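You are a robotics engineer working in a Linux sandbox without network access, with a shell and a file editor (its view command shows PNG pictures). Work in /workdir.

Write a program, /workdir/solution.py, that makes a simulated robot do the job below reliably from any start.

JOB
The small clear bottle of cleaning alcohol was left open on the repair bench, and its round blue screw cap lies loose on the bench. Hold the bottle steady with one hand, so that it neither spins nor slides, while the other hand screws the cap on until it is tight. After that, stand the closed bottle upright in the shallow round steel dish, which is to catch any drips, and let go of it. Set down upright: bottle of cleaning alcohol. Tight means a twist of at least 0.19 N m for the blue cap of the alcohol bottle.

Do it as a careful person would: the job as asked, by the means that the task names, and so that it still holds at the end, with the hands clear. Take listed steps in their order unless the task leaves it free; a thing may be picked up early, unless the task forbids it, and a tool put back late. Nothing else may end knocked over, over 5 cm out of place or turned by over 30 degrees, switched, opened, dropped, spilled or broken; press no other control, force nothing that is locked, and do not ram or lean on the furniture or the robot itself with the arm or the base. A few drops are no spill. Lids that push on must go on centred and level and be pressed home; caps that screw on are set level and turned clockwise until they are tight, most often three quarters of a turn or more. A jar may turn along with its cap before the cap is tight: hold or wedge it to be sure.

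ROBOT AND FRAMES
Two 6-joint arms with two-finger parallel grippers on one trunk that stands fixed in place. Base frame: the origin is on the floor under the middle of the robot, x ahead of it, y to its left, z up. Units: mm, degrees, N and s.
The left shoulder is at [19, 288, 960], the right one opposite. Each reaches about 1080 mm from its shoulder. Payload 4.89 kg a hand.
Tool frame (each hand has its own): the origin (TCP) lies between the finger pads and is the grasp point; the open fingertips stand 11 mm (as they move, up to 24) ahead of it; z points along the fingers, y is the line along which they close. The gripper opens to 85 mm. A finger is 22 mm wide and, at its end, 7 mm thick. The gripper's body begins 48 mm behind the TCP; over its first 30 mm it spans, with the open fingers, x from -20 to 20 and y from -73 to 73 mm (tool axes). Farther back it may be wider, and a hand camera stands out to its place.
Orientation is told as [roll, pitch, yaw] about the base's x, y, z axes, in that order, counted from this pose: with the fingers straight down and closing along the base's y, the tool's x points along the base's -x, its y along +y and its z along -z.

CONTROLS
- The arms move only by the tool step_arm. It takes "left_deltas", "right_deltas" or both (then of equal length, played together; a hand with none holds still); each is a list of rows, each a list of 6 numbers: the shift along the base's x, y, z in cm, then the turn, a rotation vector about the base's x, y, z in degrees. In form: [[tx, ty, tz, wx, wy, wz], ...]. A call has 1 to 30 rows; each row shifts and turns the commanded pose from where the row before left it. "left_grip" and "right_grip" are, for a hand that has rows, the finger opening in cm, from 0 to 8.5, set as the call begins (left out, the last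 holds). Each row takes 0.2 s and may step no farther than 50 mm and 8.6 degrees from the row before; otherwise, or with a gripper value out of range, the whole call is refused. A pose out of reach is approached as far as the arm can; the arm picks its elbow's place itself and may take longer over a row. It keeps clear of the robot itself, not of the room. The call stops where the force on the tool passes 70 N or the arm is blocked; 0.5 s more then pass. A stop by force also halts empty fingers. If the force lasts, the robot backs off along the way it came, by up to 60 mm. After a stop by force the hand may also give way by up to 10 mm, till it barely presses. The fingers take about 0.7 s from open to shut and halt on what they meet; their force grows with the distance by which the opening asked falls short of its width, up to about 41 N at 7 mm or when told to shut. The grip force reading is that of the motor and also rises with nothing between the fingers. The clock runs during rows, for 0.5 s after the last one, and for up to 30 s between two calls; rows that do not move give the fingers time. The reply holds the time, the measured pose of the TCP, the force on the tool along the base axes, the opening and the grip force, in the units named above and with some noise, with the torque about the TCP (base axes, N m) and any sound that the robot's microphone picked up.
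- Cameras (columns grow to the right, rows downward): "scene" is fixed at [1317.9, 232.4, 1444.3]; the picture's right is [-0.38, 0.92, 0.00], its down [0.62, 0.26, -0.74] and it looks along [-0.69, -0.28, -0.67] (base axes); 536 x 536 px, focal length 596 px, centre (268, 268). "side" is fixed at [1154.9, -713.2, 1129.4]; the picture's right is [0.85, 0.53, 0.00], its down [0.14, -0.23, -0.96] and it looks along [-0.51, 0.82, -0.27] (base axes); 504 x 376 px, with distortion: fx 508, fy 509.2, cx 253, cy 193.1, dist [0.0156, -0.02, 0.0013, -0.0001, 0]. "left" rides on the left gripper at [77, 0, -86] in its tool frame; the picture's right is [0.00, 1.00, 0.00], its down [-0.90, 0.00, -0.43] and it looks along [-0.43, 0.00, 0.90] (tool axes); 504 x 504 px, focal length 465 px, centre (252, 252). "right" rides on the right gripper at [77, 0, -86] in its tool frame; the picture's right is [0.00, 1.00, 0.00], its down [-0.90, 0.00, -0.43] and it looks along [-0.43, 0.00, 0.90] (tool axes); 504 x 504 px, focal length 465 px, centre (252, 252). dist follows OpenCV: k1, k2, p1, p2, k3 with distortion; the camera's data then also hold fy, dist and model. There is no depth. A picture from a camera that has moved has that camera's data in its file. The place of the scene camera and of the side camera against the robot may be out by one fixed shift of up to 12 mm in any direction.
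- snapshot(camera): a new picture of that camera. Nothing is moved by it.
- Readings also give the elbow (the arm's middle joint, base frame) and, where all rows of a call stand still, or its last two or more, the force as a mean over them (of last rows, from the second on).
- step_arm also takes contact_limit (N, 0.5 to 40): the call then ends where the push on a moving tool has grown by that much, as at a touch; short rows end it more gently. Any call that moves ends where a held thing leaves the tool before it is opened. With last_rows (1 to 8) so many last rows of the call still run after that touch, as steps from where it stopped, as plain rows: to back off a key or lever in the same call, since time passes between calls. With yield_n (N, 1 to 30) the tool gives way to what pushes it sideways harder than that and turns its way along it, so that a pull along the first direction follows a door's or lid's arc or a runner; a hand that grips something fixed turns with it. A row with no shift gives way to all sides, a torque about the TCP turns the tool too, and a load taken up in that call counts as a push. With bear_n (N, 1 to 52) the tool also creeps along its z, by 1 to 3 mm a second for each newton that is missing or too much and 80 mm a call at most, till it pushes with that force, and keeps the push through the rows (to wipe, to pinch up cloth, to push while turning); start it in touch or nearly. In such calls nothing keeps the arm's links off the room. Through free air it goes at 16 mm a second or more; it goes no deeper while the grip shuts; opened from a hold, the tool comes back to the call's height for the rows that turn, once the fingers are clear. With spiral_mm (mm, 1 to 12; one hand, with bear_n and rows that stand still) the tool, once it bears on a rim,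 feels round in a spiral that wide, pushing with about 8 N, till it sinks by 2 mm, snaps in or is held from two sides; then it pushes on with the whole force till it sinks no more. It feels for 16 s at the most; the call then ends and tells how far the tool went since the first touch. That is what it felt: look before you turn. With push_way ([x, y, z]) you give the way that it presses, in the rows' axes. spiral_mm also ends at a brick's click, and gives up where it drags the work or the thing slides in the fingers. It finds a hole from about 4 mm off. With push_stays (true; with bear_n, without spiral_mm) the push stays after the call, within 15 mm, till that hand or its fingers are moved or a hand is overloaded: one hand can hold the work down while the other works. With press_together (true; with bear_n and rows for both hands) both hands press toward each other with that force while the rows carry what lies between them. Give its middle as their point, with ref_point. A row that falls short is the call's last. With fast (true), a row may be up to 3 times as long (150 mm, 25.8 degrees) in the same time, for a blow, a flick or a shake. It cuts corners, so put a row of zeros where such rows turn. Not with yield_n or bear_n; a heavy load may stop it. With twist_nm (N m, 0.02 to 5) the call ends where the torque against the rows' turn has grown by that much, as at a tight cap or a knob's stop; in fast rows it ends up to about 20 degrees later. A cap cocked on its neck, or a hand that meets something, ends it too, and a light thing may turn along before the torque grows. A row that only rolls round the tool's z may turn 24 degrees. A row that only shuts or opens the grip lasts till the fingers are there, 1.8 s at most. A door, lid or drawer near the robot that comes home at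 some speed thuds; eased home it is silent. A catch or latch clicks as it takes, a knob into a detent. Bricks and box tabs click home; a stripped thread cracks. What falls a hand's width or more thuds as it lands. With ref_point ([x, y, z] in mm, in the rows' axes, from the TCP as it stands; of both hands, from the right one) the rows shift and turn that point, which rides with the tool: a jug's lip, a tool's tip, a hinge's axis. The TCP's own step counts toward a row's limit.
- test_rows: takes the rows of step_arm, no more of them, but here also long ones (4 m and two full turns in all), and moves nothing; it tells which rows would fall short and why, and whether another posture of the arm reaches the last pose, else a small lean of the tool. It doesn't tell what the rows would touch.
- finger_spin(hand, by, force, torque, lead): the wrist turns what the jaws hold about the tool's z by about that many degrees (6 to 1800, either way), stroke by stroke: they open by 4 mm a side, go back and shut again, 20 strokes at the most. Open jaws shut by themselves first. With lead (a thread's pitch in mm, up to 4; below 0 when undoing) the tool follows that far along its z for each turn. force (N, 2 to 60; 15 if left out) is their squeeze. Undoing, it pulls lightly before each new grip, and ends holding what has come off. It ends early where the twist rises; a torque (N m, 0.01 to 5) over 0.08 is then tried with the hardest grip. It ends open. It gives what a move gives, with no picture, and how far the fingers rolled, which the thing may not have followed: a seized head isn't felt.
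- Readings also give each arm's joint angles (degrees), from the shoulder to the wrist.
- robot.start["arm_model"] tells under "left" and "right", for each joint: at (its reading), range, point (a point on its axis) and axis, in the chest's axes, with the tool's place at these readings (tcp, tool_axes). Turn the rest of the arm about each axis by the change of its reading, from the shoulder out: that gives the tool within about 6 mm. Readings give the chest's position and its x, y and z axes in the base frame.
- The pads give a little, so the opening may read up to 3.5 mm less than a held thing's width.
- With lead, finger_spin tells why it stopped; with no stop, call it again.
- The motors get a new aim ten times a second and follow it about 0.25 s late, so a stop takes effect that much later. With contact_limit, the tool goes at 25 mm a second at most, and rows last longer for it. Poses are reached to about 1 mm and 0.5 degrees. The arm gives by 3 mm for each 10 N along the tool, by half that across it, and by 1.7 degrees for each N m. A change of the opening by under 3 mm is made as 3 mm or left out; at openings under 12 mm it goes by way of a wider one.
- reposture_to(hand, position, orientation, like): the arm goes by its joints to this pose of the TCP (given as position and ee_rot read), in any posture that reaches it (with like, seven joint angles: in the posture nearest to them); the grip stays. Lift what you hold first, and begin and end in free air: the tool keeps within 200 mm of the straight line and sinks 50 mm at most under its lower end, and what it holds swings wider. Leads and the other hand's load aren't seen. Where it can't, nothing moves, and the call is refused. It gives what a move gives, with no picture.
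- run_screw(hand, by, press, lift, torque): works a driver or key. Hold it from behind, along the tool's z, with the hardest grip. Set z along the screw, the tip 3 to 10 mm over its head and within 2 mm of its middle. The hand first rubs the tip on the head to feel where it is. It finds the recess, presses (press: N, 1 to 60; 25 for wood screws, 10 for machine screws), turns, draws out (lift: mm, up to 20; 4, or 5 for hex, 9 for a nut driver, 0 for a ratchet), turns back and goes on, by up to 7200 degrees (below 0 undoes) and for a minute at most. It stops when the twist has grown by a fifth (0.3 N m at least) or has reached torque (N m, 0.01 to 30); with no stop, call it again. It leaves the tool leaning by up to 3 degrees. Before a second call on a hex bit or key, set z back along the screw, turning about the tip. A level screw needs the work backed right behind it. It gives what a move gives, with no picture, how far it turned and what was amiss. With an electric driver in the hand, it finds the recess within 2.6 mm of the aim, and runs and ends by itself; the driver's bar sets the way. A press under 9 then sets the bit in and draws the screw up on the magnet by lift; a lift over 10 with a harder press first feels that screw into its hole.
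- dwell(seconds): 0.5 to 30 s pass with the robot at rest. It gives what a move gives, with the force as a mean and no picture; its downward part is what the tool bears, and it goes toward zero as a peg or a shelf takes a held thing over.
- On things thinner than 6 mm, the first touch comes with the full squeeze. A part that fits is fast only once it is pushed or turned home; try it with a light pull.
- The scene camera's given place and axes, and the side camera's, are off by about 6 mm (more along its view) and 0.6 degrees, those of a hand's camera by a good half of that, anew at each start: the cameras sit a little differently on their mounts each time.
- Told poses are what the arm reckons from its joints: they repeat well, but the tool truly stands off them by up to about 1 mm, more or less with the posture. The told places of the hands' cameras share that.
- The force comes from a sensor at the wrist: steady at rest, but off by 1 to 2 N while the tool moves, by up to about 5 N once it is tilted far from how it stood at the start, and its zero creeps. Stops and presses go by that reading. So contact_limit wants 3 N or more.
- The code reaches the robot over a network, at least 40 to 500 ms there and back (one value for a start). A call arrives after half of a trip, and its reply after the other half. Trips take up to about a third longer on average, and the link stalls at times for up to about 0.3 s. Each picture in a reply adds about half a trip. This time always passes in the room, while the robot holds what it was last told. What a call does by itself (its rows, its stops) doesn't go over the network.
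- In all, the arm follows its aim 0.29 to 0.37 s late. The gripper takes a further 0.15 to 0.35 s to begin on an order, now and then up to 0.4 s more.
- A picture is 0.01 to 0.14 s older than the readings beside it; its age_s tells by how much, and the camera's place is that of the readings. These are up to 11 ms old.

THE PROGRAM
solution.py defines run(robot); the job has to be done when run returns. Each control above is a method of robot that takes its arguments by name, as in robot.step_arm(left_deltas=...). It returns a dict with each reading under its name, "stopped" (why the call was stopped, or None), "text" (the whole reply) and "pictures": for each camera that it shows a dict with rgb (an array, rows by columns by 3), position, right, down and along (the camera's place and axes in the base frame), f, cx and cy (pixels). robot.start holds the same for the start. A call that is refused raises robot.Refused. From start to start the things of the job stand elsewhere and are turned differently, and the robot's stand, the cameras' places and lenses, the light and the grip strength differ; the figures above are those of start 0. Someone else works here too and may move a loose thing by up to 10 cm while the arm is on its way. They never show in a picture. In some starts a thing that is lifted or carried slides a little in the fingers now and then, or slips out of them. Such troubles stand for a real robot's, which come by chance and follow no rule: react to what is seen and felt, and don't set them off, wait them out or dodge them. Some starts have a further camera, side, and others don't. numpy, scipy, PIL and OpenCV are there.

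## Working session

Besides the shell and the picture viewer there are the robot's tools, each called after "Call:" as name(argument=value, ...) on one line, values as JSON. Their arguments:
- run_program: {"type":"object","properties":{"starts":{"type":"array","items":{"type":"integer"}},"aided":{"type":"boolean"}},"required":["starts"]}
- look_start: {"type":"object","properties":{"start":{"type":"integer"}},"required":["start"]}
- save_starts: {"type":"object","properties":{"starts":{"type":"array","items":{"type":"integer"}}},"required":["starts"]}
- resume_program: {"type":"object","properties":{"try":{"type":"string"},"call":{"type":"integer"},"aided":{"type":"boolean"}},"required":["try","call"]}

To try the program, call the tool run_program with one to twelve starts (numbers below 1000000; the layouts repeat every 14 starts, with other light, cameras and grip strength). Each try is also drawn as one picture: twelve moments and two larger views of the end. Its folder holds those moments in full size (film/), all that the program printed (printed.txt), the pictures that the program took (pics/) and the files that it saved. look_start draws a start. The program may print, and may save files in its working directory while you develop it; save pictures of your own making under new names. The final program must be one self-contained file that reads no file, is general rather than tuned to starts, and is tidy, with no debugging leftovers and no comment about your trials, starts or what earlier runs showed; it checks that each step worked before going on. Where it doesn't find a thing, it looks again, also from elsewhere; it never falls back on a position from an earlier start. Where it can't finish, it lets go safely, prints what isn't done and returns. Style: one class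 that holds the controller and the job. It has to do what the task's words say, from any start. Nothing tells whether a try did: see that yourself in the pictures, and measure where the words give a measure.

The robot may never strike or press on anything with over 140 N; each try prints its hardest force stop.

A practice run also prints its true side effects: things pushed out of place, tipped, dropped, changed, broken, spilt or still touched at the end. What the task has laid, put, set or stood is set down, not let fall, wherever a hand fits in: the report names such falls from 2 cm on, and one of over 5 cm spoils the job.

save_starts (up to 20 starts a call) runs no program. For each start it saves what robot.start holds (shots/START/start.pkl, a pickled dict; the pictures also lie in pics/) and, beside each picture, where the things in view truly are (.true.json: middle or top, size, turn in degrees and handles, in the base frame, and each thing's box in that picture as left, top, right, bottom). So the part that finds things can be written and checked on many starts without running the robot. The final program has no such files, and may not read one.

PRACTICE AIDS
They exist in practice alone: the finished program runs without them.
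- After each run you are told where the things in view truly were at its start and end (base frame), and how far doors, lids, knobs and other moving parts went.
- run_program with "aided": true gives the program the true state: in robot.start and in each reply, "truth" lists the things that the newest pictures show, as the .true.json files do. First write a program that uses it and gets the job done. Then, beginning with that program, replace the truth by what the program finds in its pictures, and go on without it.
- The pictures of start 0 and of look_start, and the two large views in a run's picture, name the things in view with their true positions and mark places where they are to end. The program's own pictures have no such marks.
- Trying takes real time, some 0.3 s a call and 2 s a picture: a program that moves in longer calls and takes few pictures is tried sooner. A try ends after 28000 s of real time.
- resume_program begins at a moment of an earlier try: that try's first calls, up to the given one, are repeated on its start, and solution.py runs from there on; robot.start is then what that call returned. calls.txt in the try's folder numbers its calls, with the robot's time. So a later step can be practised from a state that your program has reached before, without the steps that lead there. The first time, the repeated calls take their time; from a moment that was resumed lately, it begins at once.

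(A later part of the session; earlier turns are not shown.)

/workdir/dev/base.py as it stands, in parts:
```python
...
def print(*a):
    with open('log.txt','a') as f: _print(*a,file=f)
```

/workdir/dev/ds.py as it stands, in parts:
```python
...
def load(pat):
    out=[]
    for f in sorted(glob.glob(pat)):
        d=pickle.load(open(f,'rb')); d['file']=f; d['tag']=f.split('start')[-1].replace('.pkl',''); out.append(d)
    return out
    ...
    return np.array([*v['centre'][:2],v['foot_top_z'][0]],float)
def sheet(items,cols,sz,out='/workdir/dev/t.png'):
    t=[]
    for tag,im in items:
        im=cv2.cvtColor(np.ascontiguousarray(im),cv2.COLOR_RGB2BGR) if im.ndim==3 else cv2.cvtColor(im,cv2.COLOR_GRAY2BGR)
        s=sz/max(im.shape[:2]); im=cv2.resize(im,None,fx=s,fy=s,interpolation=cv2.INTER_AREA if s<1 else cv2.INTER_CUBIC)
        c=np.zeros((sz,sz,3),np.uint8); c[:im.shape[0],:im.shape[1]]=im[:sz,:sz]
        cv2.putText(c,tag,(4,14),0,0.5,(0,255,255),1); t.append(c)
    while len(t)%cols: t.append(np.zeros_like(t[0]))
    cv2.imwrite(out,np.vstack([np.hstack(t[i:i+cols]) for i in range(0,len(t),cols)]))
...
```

```bash
cd /workdir/src; sed -n 331,900p ctrl.py; cat devtail.py build.sh
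```

```text
            self.move("right", self.cap + height * UP, down_axes(yaw))
            seen = self.sight("right", CAP, self.cap)
            if not seen or level_distance(seen[0], self.cap) > 10:
                self.rise("right", CLEAR_HEIGHT)
                return False
            self.cap, axis = seen
        if lean(axis) > 30:
            raise RuntimeError("the cap lies on its side")
        if self.move("right", self.cap + 42 * UP, down_axes(yaw)) and self.touch_down("right", 28):
            if self.position("right")[2] > self.cap[2] + CAP_GRIP + 0.5:
                self.bad_footing.append(placed(HAND_BALLS[[0, 5]], self.position("right"), self.axes("right")))
            else:
                self.move("right", self.position("right") + 3 * UP)
                self.grip("right", 0)
                if self.holds("right", CAP_WIDTH):
                    return True
                self.grip("right", CAP_OPENING)
        self.rise("right", CLEAR_HEIGHT)
        return False

    def bring_cap(self):
        """Carries the cap over the bottle's mouth from the side, past the left camera; tells whether it got there."""
        heading = self.heading()
        over_mouth = self.bottle + (NECK_TOP + CAP_GRIP + 22) * UP
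        lifted = np.r_[self.position("right")[:2], over_mouth[2]]
        behind = (over_mouth - lifted) @ direction(heading)
        yaw = heading + 180 * (self.yaw() > heading + 90)
        return (self.move("right", lifted, stride=25.0)
                and (behind < 10 or self.move("right", lifted + behind * direction(heading), stride=25.0))
                and self.roll(yaw) and self.move("right", over_mouth, down_axes(yaw), stride=25.0))

    def set_cap(self):
        """Lines the held cap up with the mouth by the left hand's camera, and sets it on level."""
        aim = self.bottle + (NECK_TOP + 6.5) * UP
        self.move("right", aim + CAP_GRIP * UP, stride=5.0, contact_limit=4)
        rim = self.position("right") - CAP_GRIP * UP
        for _ in range(5):
            seen = self.holds("right", CAP_WIDTH) and self.fit_close("left", CAP, rim, 10.0)
            if not seen:
                return
            rim, axis = seen
            if level_distance(rim, aim) < 0.9 and lean(axis) < 2:
                break
            righting = Rotation.from_rotvec(np.cross(axis, UP) * (lean(axis) > 1.5))
            self.move("right", aim + righting.apply(self.position("right") - rim),
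                      righting.as_matrix() @ self.axes("right"), stride=5.0)
            rim = aim
        if self.touch_down("right", rim[2] - self.bottle[2] - CAP_SEATED + 4):
            self.grip("right", CAP_OPENING)

    def put_cap_back(self):
        """Sets a cap that is still in the hand down where it was taken from."""
        yaw = self.cap_yaw(self.bottle, self.heading())[0]
        self.hover(self.cap, yaw)
        self.move("right", self.cap + (CAP_GRIP + 20) * UP, down_axes(yaw))
        self.touch_down("right", 26)
        self.grip("right", CAP_OPENING)
        self.rise("right", CLEAR_HEIGHT)

    def grip_on_neck(self, rim, yaw):
        """Grips the cap on the bottle with the fingers centred round it; tells whether they hold it."""
        self.grip("right", CAP_OPENING)
        turned = self.roll(yaw) if level_distance(self.position("right"), rim) < 5 else self.hover(rim, yaw)
        seen = (turned and self.move("right", rim + CAP_GRIP * UP, down_axes(yaw))
                and self.fit_close("right", CAP, rim, 5.0))
        if not seen or not self.move("right", np.r_[seen[0][:2], rim[2] + CAP_GRIP]):
            return False
        self.grip("right", 0)
        if not self.holds("right", CAP_WIDTH):
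            self.grip("right", CAP_OPENING)
        return self.holds("right")

    def twist(self):
        return self.call("dwell", seconds=0.5)["right_ft_torque"][2]

    def screw(self, rim):
        """Turns the cap clockwise, gripping anew where the wrist runs out; tells whether it got tight."""
        loose = rim[2] - self.bottle[2] > CAP_SEATED - 0.7
        for _ in range(4):
            if not self.grip_on_neck(rim, self.state["right_joint angles"][0] + 160):
                return False
            rest, start = self.twist(), self.yaw()
            if loose and self.step("right", [[0, 0, 0, 0, 0, -8]] * 29, bear_n=3, twist_nm=0.15):
                if start - self.yaw() < 120:  # it binds too early, so the thread is crossed: back it off
                    self.step("right", [[0, 0, 0, 0, 0, 8]] * int((start - self.yaw()) / 8 + 2), bear_n=3)
                    return False
            loose, twists = False, [0.0]
            while (self.holds("right") and self.holds("left", BOTTLE_WIDTH) and self.state["right_joint angles"][6] < 160
                   and twists[-1] < TWIST_AIM and min(twists[-6:]) < TWIST_ENOUGH and len(twists) < 70):
                self.step("right", [[0, 0, 0, 0, 0, -2.5]] * 2 + [[0] * 6], bear_n=3)
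                twists.append(self.state["right_ft_torque"][2] - rest)
            under_load = self.twist()
            self.grip("right", CAP_OPENING)
            if under_load - self.twist() > TWIST_ENOUGH:
                return True
        return False

    def close_bottle(self):
        """Goes on from wherever the cap is, on the bench, in the hand or on the neck, until it is tight."""
        tight = False
        for _ in range(16):
            if self.holds("right"):
                self.put_cap_back()
            on_neck = self.fit_close("left", CAP, self.bottle + (CAP_SEATED + 2) * UP)
            if not on_neck:
                self.check_bottle()
                if self.pick_cap() and self.bring_cap():
                    self.set_cap()
                continue
            rim, axis = on_neck
            height = rim[2] - self.bottle[2]
            level = lean(axis) < 3.5 and height < CAP_SEATED + 1.5
            if tight and level and height < CAP_TIGHT + 1.5:
                self.closed = True
                return
            if level:
                tight = self.screw(rim)
                self.grip("right", CAP_OPENING)
                self.roll(self.heading())
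            elif self.grip_on_neck(rim, self.heading()):
                self.set_cap()
        raise RuntimeError("the cap did not go on tight")

    def check_bottle(self):
        """Makes sure that the open bottle is still in the left hand, with its mouth where it is thought to be."""
        seen = self.holds("left", BOTTLE_WIDTH) and self.fit_close("left", OPEN_TOP, self.bottle)
        if not seen or np.linalg.norm(seen[0] - self.bottle) > 2:
            self.rise("right", CLEAR_HEIGHT)
            self.regrip_bottle()

    # The bottle into the dish

    def carry(self):
        """Lifts the bottle and takes it over the dish, watching both; tells whether it stayed firm in the grip."""
        for _ in range(12):
            apart = level_distance(self.bottle, self.dish)
            shift = (self.bench + CARRY_HEIGHT - self.bottle[2]) * UP
            heading = self.heading()
            if shift[2] < 4:
                if apart < 3:
                    return True
                hop = apart - 85 if apart > 100 else apart - 60 if apart > 72 else apart
                shift = shift + unit((self.dish - self.bottle) * LEVEL) * hop
                heading += (heading_of(self.dish - self.arm_base["left"]) - heading) * hop / apart
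            self.move("left", self.position("left") + shift, side_axes(heading), stride=8.0)
            expected = self.position("left") - grip_point(np.zeros(3), self.heading())
            seen = self.holds("left", BOTTLE_WIDTH) and self.fit_close("left", CAP, expected + CAP_TIGHT * UP, 12.0)
            if not seen:
                return False
            self.bottle = seen[0] - CAP_TIGHT * seen[1]
            if np.linalg.norm(self.bottle - expected) > 12 and level_distance(self.bottle, self.dish) > 80:
                return False
            dish = self.sight("right", DISH, self.dish, least=0.36)
            if dish:
                self.dish = dish[0]
        return False

    def set_bottle_down(self):
        """Lowers a held bottle until it stands, lets go and draws the hand back."""
        if self.holds("left"):
            self.touch_down("left", self.position("left")[2] - BOTTLE_GRIP - self.bench + 5)
        self.grip("left", 85)
        way = direction(self.heading())
        self.bottle = np.r_[(self.position("left") + 4 * way)[:2], self.bench + DISH_FLOOR / 2]
        self.move("left", self.position("left") - 60 * way + 5 * UP, stride=15.0)
        self.move("left", self.position("left") - 65 * way + 25 * UP)

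    def stand_in_dish(self):
        for _ in range(6):
            self.watch(self.dish, 55)
            self.dish = self.search(DISH, self.dish)[0]
            self.watch(self.dish, 55)
            self.carry()
            self.set_bottle_down()
            self.find_bottle()
            self.dish = (self.sight("right", DISH, self.dish, least=0.36) or self.search(DISH))[0]
            if level_distance(self.bottle, self.dish) < 15:
                return
            self.rise("left", BOTTLE_GRIP + 100)
            self.hold_bottle()
        raise RuntimeError("the bottle did not come to stand in the dish")

    # The job

    def let_go(self):
        """Sets down whatever the hands still hold, and takes them clear."""
        if self.holds("right"):
            self.put_cap_back()
        if self.bench is not None:
            self.rise("right", CLEAR_HEIGHT)
        if self.holds("left"):
            self.set_bottle_down()

    def run(self):
        try:
            self.survey()
            self.hold_bottle()
            self.close_bottle()
            self.stand_in_dish()
            print("Done: the cap is tight and the bottle stands in the dish.")
        except (RuntimeError, self.robot.Refused) as trouble:
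            undone = "the bottle is not in the dish" if self.closed else "the bottle is neither closed nor in the dish"
            print(f"Not done: {undone} ({trouble}).")
            self.let_go()


def run(robot):
    BottleCapper(robot).run()


# ---- dev logging ----
import pickle as _pk, time as _tm, traceback as _tb
np.set_printoptions(precision=1, suppress=True, linewidth=200)
_depth = [0]
def _log(*a):
    with open('log.txt', 'a') as f: print(' ' * _depth[0], *a, file=f)
def _fmt(v):
    if isinstance(v, dict): return v.get('name', 'top')
    if isinstance(v, np.ndarray): return 'axes' if v.ndim == 2 else str(v.round(2 if abs(v).max() < 1.01 else 1))
    if isinstance(v, (tuple, list)): return '(' + ', '.join(_fmt(x) for x in v) + ')'
    if isinstance(v, float): return f'{v:.1f}'
    return str(v)[:90]
def _wrap(name, pre):
    f = getattr(BottleCapper, name)
    def g(self, *a, **k):
        if pre: _log(f'> {name} t={self.state["time_s"]}'); _depth[0] += 1
        try: r = f(self, *a, **k)
        finally:
            if pre: _depth[0] -= 1
        _log(f'{"<" if pre else "."} {name}{_fmt(a)} = {_fmt(r)}' + ('' if pre else f'  #{self._n - 1} {_last[0]}'))
        _last[0] = ''
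        return r
    setattr(BottleCapper, name, g)
_last = ['']
_loc = locate
def locate(*a, **k):
    r = _loc(*a, **k); _last[0] += f' {r[0]:.2f}'; return r
_call = BottleCapper.call
def _logged_call(self, control, **k):
    r = _call(self, control, **k); S = self.state; self._n += 1
    for t in r.get('truth', []) or []: self._truth[t['name']] = t
    if control == 'snapshot':
        _pk.dump({'pic': {**r['pictures'][k['camera']], 'rgb': None}, 'cam': k['camera'], 'fit': dict(self.camera_fit), 'state': {a: b for a, b in S.items() if a != 'pictures'}, 'truth': dict(self._truth)}, open(f'p{self._n - 1:03d}.pkl', 'wb'))
        if self._truth: _log('  truth', ' '.join(f"{n[:3]}{t['centre']}/{t['tilt']}".replace('.0', '') for n, t in self._truth.items() if n[:3] in ('bot', 'blu', 'ste')))
    else:
        h = 'left' if 'left_deltas' in k or k.get('hand') == 'left' else 'right'
        _log(f'  {self._n - 1} t={S["time_s"]} {h[0]}', S[h + '_position'], S[h + '_ee_rot'], 'w', S[h + '_gripper_width'], S[h + '_gripper_force'], 'F', S[h + '_wrist_force'], 'Tz', S[h + '_ft_torque'][2], str(r['stopped'] or '')[:100])
    return r
BottleCapper._n = 1; BottleCapper._truth = {}
BottleCapper.call = _logged_call
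for _n in ('sight', 'fit_close', 'plan'): _wrap(_n, False)
for _n in [n for n in ('survey', 'search', 'hold_bottle', 'grip_bottle', 'shift_bottle', 'pick_cap', 'bring_cap', 'set_cap', 'put_cap_back', 'grip_on_neck', 'screw', 'close_bottle', 'carry', 'set_bottle_down', 'stand_in_dish', 'let_go', 'turn_cap_over', 'regrip_bottle', 'steady_bottle', 'raise_bottle') if hasattr(BottleCapper, n)]: _wrap(_n, True)
#!/bin/bash
cd /workdir/src; cat head.py vision.py ctrl.py > final.py
if [ "$1" = final ]; then cp final.py ../solution.py; else cat final.py devtail.py $2 > ../solution.py; fi
python3 -m pyflakes final.py 2>/dev/null; python3 -c "import ast;ast.parse(open('/workdir/solution.py').read())"
```

```bash
cd /workdir; ls runs | tail -20; ls runs/010_start20 runs/010_start20/film; cat dev/brief.py dev/rl.py; grep -n "slip\|left the tool" runs/009_start*/log.txt | cut -c1-220
```

```text
007_start5
007_start6
007_start7
007_start8
007_start9
008_start0
008_start2
009_start10
009_start20
009_start21
009_start22
009_start23
009_start24
009_start25
009_start26
009_start27
009_start28
009_start29
009_start3
010_start20
runs/010_start20:
calls.txt
film
film.png
log.txt
p002.pkl
p004.pkl
p005.pkl
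p007.pkl
p009.pkl
p011.pkl
p013.pkl
p015.pkl
p016.pkl
p017.pkl
p018.pkl
p023.pkl
p025.pkl
p035.pkl
p038.pkl
p041.pkl
p058.pkl
p062.pkl
p063.pkl
p069.pkl
p070.pkl
p073.pkl
p077.pkl
p080.pkl
p082.pkl
p084.pkl
p086.pkl
p088.pkl
p089.pkl
p095.pkl
p096.pkl
p099.pkl
p103.pkl
p106.pkl
p108.pkl
p110.pkl
p112.pkl
p114.pkl
p115.pkl
p121.pkl
p122.pkl
p125.pkl
p129.pkl
p132.pkl
p134.pkl
p136.pkl
p138.pkl
p140.pkl
p141.pkl
p147.pkl
p148.pkl
p151.pkl
p155.pkl
p158.pkl
p160.pkl
p162.pkl
p164.pkl
p166.pkl
p167.pkl
p173.pkl
p174.pkl
pics
printed.txt
solution.py

runs/010_start20/film:
00_0s.png
01_19s.png
02_43s.png
03_59s.png
04_81s.png
05_99s.png
06_126s.png
07_152s.png
08_180s.png
09_218s.png
10_272s.png
11_311s.png
import sys,glob,re,os
# brief summary of runs: brief.py 009
for d in sorted(glob.glob(f'/workdir/runs/{sys.argv[1]}*'),key=lambda s:int(s.split('start')[-1])):
    L=open(d+'/log.txt').read().split('\n'); ev=[]
    for l in L:
        m=re.match(r'\s*> (\w+)',l)
        if m and m.group(1) not in('survey','close_bottle','stand_in_dish','grip_on_neck','bring_cap','set_bottle_down'): ev.append(m.group(1).replace('_bottle','').replace('_cap',''))
        if re.search(r'Tz \S+ \S',l) and 'changed by as much' not in l: ev.append('['+re.split(r'Tz \S+ ',l)[1][:70]+']')
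        if '= None  #' in l and 'fit_close(left, cap' not in l: ev.append('(miss '+l.split('(')[1][:14]+l.split('#')[1]+')')
    tz=[float(m) for m in re.findall(r' r .* Tz (\S+)',"\n".join(L))]
    gf=[float(m) for m in re.findall(r' r .* w \S+ (\S+) F',"\n".join(L))]
    print(os.path.basename(d),f'T{max(tz):.2f} g{max(gf):.0f}',' '.join(ev).replace('search search search hold grip','S3HG'),'|',open(d+'/printed.txt').read().strip()[:4])
import glob,pickle,cv2,os,sys,numpy as np
sys.path.insert(0,'/workdir/dev'); from ds import sheet,hand
def shots(run):
    """call number -> dict(pic,state,cam,truth), calibrated as in the run"""
    d=run if run.startswith('/') else '/workdir/runs/'+run
    ps=sorted(glob.glob(d+'/p[0-9]*.pkl')); ims=[f for f in sorted(glob.glob(d+'/pics/*.png')) if not os.path.basename(f).startswith('000')]
    ims=ims[len(ims)-len(ps):]
    return {int(os.path.basename(p)[1:-4]):(p,i) for p,i in zip(ps,ims)}
def get(run,n):
    S=shots(run); p,i=S[n]; x=pickle.load(open(p,'rb')); assert x['cam'] in i,(p,i)
    x['pic']['rgb']=np.ascontiguousarray(cv2.imread(i)[...,::-1])
    if x['cam'] in ('left','right'):
        last=pickle.load(open(S[max(S)][0],'rb'))['fit'][x['cam']][0]
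        x['pic']['position']=x['pic']['position']+hand(x['state'],x['cam'])[1]@last
    return x
if __name__=='__main__':
    it=[]
    for a in sys.argv[3:]:
        run,ns=a.split(':')
        for n in ns.split(','): it.append((f"{run.split('start')[-1]} #{n}",get(run,int(n))['pic']['rgb']))
    sheet(it,int(sys.argv[1]),int(sys.argv[2]))
runs/009_start10/log.txt:96:     68 t=111.2 l [835.7, 9.6, 855.5] [0.0, 78.9, 152.3] w 27.5 18.7 F [0.4, 2.0, 0.5] Tz -0.26 stopped in row 6 (left hand): the held thing left the tool; the commanded pose is now the measur
runs/009_start21/log.txt:44:     27 t=38.8 r [754.6, 129.5, 873.2] [0.4, 0.9, 138.7] w 0.0 14.9 F [1.5, -0.5, 1.9] Tz -0.02 stopped in row 8 (right hand): the held thing left the tool; the commanded pose is now the measu
runs/009_start22/log.txt:47:     29 t=37.6 r [668.0, -76.7, 904.5] [0.0, -0.2, 149.9] w 0.0 36.5 F [-1.0, 0.4, -0.2] Tz 0.01 stopped in row 5 (right hand): the held thing left the tool; the commanded pose is now the meas
runs/009_start27/log.txt:94:     66 t=95.4 l [752.4, 34.7, 858.7] [3.7, 79.1, 154.0] w 29.7 24.4 F [-2.2, -2.7, 1.7] Tz -0.03 stopped in row 6 (left hand): the held thing left the tool; the commanded pose is now the meas
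runs/009_start29/log.txt:93:     65 t=83.7 l [719.9, -51.7, 854.0] [0.1, 78.9, 144.3] w 36.8 0.1 F [-0.1, -1.5, 0.1] Tz 0.16 stopped in row 4 (left hand): the held thing left the tool; the commanded pose is now the measu
runs/009_start29/log.txt:125:     88 t=108.1 l [792.9, -59.9, 858.8] [6.2, 79.1, 152.4] w 29.6 32.8 F [-1.1, -2.2, 2.9] Tz 0.08 stopped in row 6 (left hand): the held thing left the tool; the commanded pose is now the me
runs/009_start3/log.txt:48:      30 t=45.6 r [747.9, 146.1, 944.4] [-0.1, 0.1, -22.1] w 0.0 30.7 F [0.0, -0.3, -1.0] Tz -0.02 stopped in row 3 (right hand): the held thing left the tool; the commanded pose is now the mea
runs/009_start3/log.txt:109:     77 t=133.8 l [732.8, 147.7, 854.6] [-0.9, 79.0, 157.0] w 29.6 37.6 F [-2.0, 0.3, 5.4] Tz 0.08 stopped in row 4 (left hand): the held thing left the tool; the commanded pose is now the mea
```

View /workdir/start0/pics/000_scene.png

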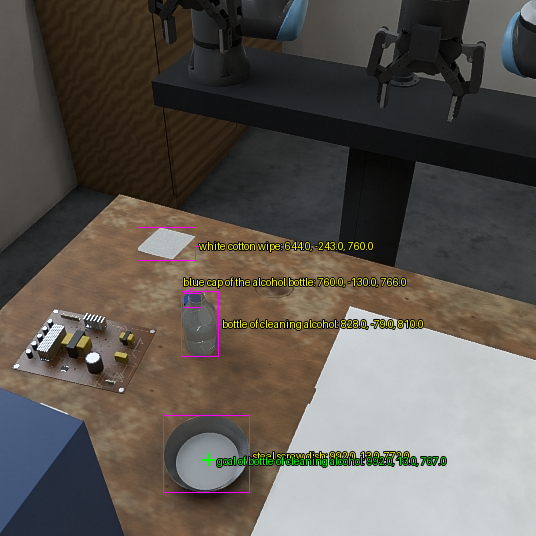

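```bash
cd /workdir; ls shots | head -50 | tr '\n' ' '; ls shots/0 shots/0/pics; python3 - <<'E'
import json,glob,numpy as np
import matplotlib; matplotlib.use('Agg')
import matplotlib.pyplot as plt
fig,ax=plt.subplots(3,5,figsize=(17,11))
for s in range(14):
    T={}
    for f in glob.glob(f'shots/{s}/**/*.true.json',recursive=True):
        j=json.load(open(f))
        for t in (j if isinstance(j,list) else j.get('things',j.get('truth',[]))): T[t['name']]=t
    if s==0: print({k:(v.get('centre'),v.get('size')) for k,v in T.items()})
    a=ax.flat[s]
    for n,t in T.items():
        c=t.get('centre') or t.get('top'); sz=t.get('size')
        if n[:3] in('bot','blu','ste'): a.add_patch(plt.Circle((-c[1],c[0]),sz[0]/2,fill=False,color={'bot':'g','blu':'b','ste':'k'}[n[:3]]))
        else:
            a.add_patch(plt.Rectangle((-c[1]-sz[1]/2,c[0]-sz[0]/2),sz[1],sz[0],angle=t.get('yaw',t.get('turn',0)) or 0,rotation_point='center',fill=False,color='r')); a.text(-c[1],c[0],n[:8]+f' {sz[2]:.0f}',fontsize=8)
        if n[:3]=='ste': a.plot([-420,-c[1]],[60,c[0]],'k:',lw=.5)
    a.set_xlim(-300,400);a.set_ylim(500,1200);a.set_aspect(1);a.set_title(s)
plt.tight_layout();plt.savefig('dev/t.png',dpi=80)
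E
```

```text
0 1 10 11 12 13 14 15 16 17 18 19 2 3 4 5 6 7 8 9 shots/0:
pics
start.pkl

shots/0/pics:
000_left.json
000_left.png
000_left.true.json
000_right.json
000_right.png
000_right.true.json
000_scene.json
000_scene.png
000_scene.true.json
000_side.json
000_side.png
000_side.true.jsonTraceback (most recent call last):
  File "<stdin>", line 2, in <module>
ModuleNotFoundError: No module named 'matplotlib'
```

```bash
cd /workdir; head -c 700 shots/0/pics/000_scene.true.json; python3 - <<'E'
import json,glob,numpy as np,cv2
im=np.full((3*330,5*330,3),255,np.uint8)
for s in range(14):
    T={}
    for f in glob.glob(f'shots/{s}/**/*.true.json',recursive=True):
        j=json.load(open(f))
        for t in (j if isinstance(j,list) else j.get('things',j.get('truth',[]))): T[t['name']]=t
    if s==0: print({k:(v.get('centre'),v.get('size')) for k,v in T.items()})
    k=0.5; o=np.array([s%5*330,s//5*330]); P=lambda p:tuple(int(v) for v in o+np.array([(380-p[1])*k,(1160-p[0])*k]))
    cv2.rectangle(im,tuple(map(int,o)),tuple(map(int,o+329)),(0,0,0)); cv2.putText(im,str(s),tuple(map(int,o+[5,20])),0,.6,(0,0,0),2)
    for n,t in T.items():
        c=t.get('centre') or t.get('top'); sz=t.get('size')
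        if not c or not sz: continue
        if n[:3] in('bot','blu','ste'): cv2.circle(im,P(c),int(sz[0]/2*k),{'bot':(0,160,0),'blu':(255,0,0),'ste':(0,0,0)}[n[:3]],2)
        else:
            a=np.radians(t.get('yaw',t.get('turn',0)) or 0); R=np.array([[np.cos(a),-np.sin(a)],[np.sin(a),np.cos(a)]])
            pts=[P(np.array(c[:2])+R@(np.array(q)*sz[:2]/2)) for q in((1,1),(1,-1),(-1,-1),(-1,1))]
            cv2.polylines(im,[np.array(pts)],True,(0,0,255)); cv2.putText(im,n[:8]+f' {sz[2]:.0f}',P(c),0,.35,(0,0,255))
        if n[:3]=='ste':
            d=np.array(c[:2])-[60,420]; d/=np.linalg.norm(d); cv2.line(im,P(c),P(c[:2]-d*250),(150,150,150))
cv2.imwrite('dev/t.png',im)
E
```

```text
{"time_s": 0.0, "things": [{"name": "bottle of cleaning alcohol", "centre": [828.0, -79.0, 810.0], "size": [48.0, 48.0, 100.0], "yaw": 68.0, "tilt": 0, "foot_top_z": [760.0, 860.0], "box": [181, 291, 218, 356]}, {"name": "steel screw dish", "centre": [992.0, 13.0, 772.0], "size": [104.0, 101.0, 23.0], "yaw": 59.0, "tilt": 0, "foot_top_z": [760.0, 783.0], "box": [163, 415, 249, 492]}, {"name": "white cotton wipe", "centre": [644.0, -243.0, 760.0], "corners": [[678.0, -211.0, 760.0], [608.0, -204.0, 760.0], [609.0, -275.0, 760.0], [679.0, -282.0, 760.0]], "top_z": 761.0, "own_corners": [[608.0, -204.0, 760.0], [609.0, -275.0, 760.0], [679.0, -282.0, 760.0], [678.0, -211.0, 760.0]], "lies_open"{'bottle of cleaning alcohol': ([828.0, -79.0, 810.0], [48.0, 48.0, 100.0]), 'steel screw dish': ([992.0, 13.0, 772.0], [104.0, 101.0, 23.0]), 'white cotton wipe': ([644.0, -243.0, 760.0], None), 'blue cap of the alcohol bottle': ([760.0, -130.0, 766.0], [29.0, 29.0, 13.0])}
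```

View /workdir/dev/t.png

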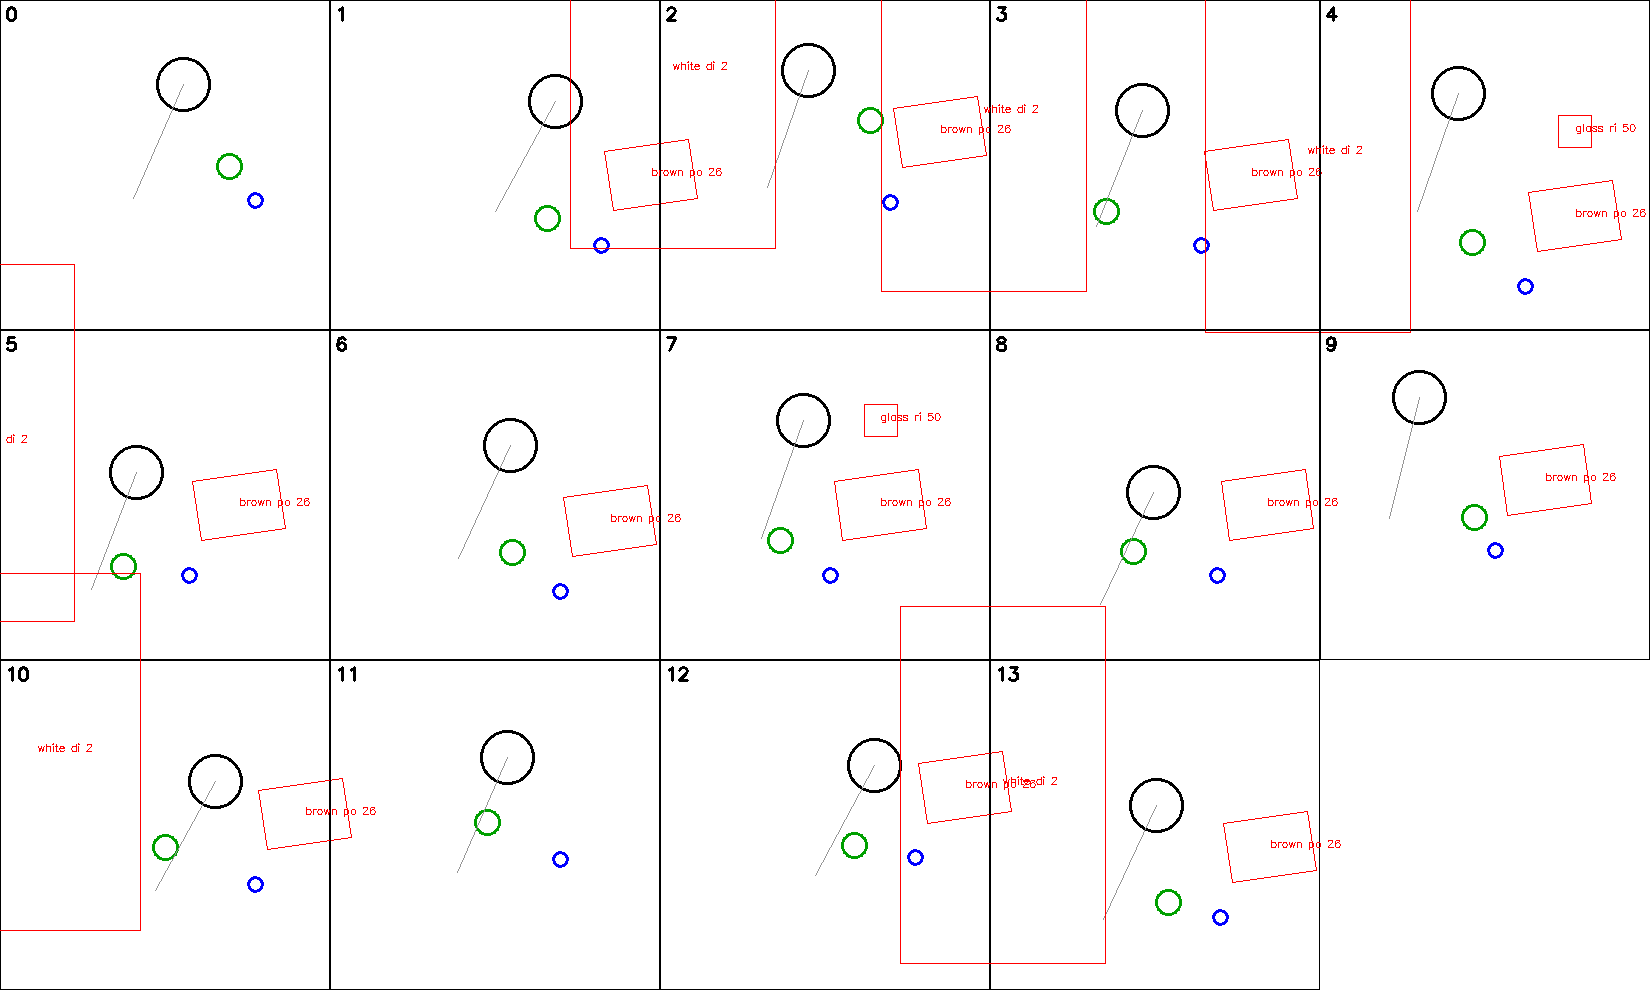

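```bash
cd /workdir/src; ./build.sh dev
```

```text
(no output)
```

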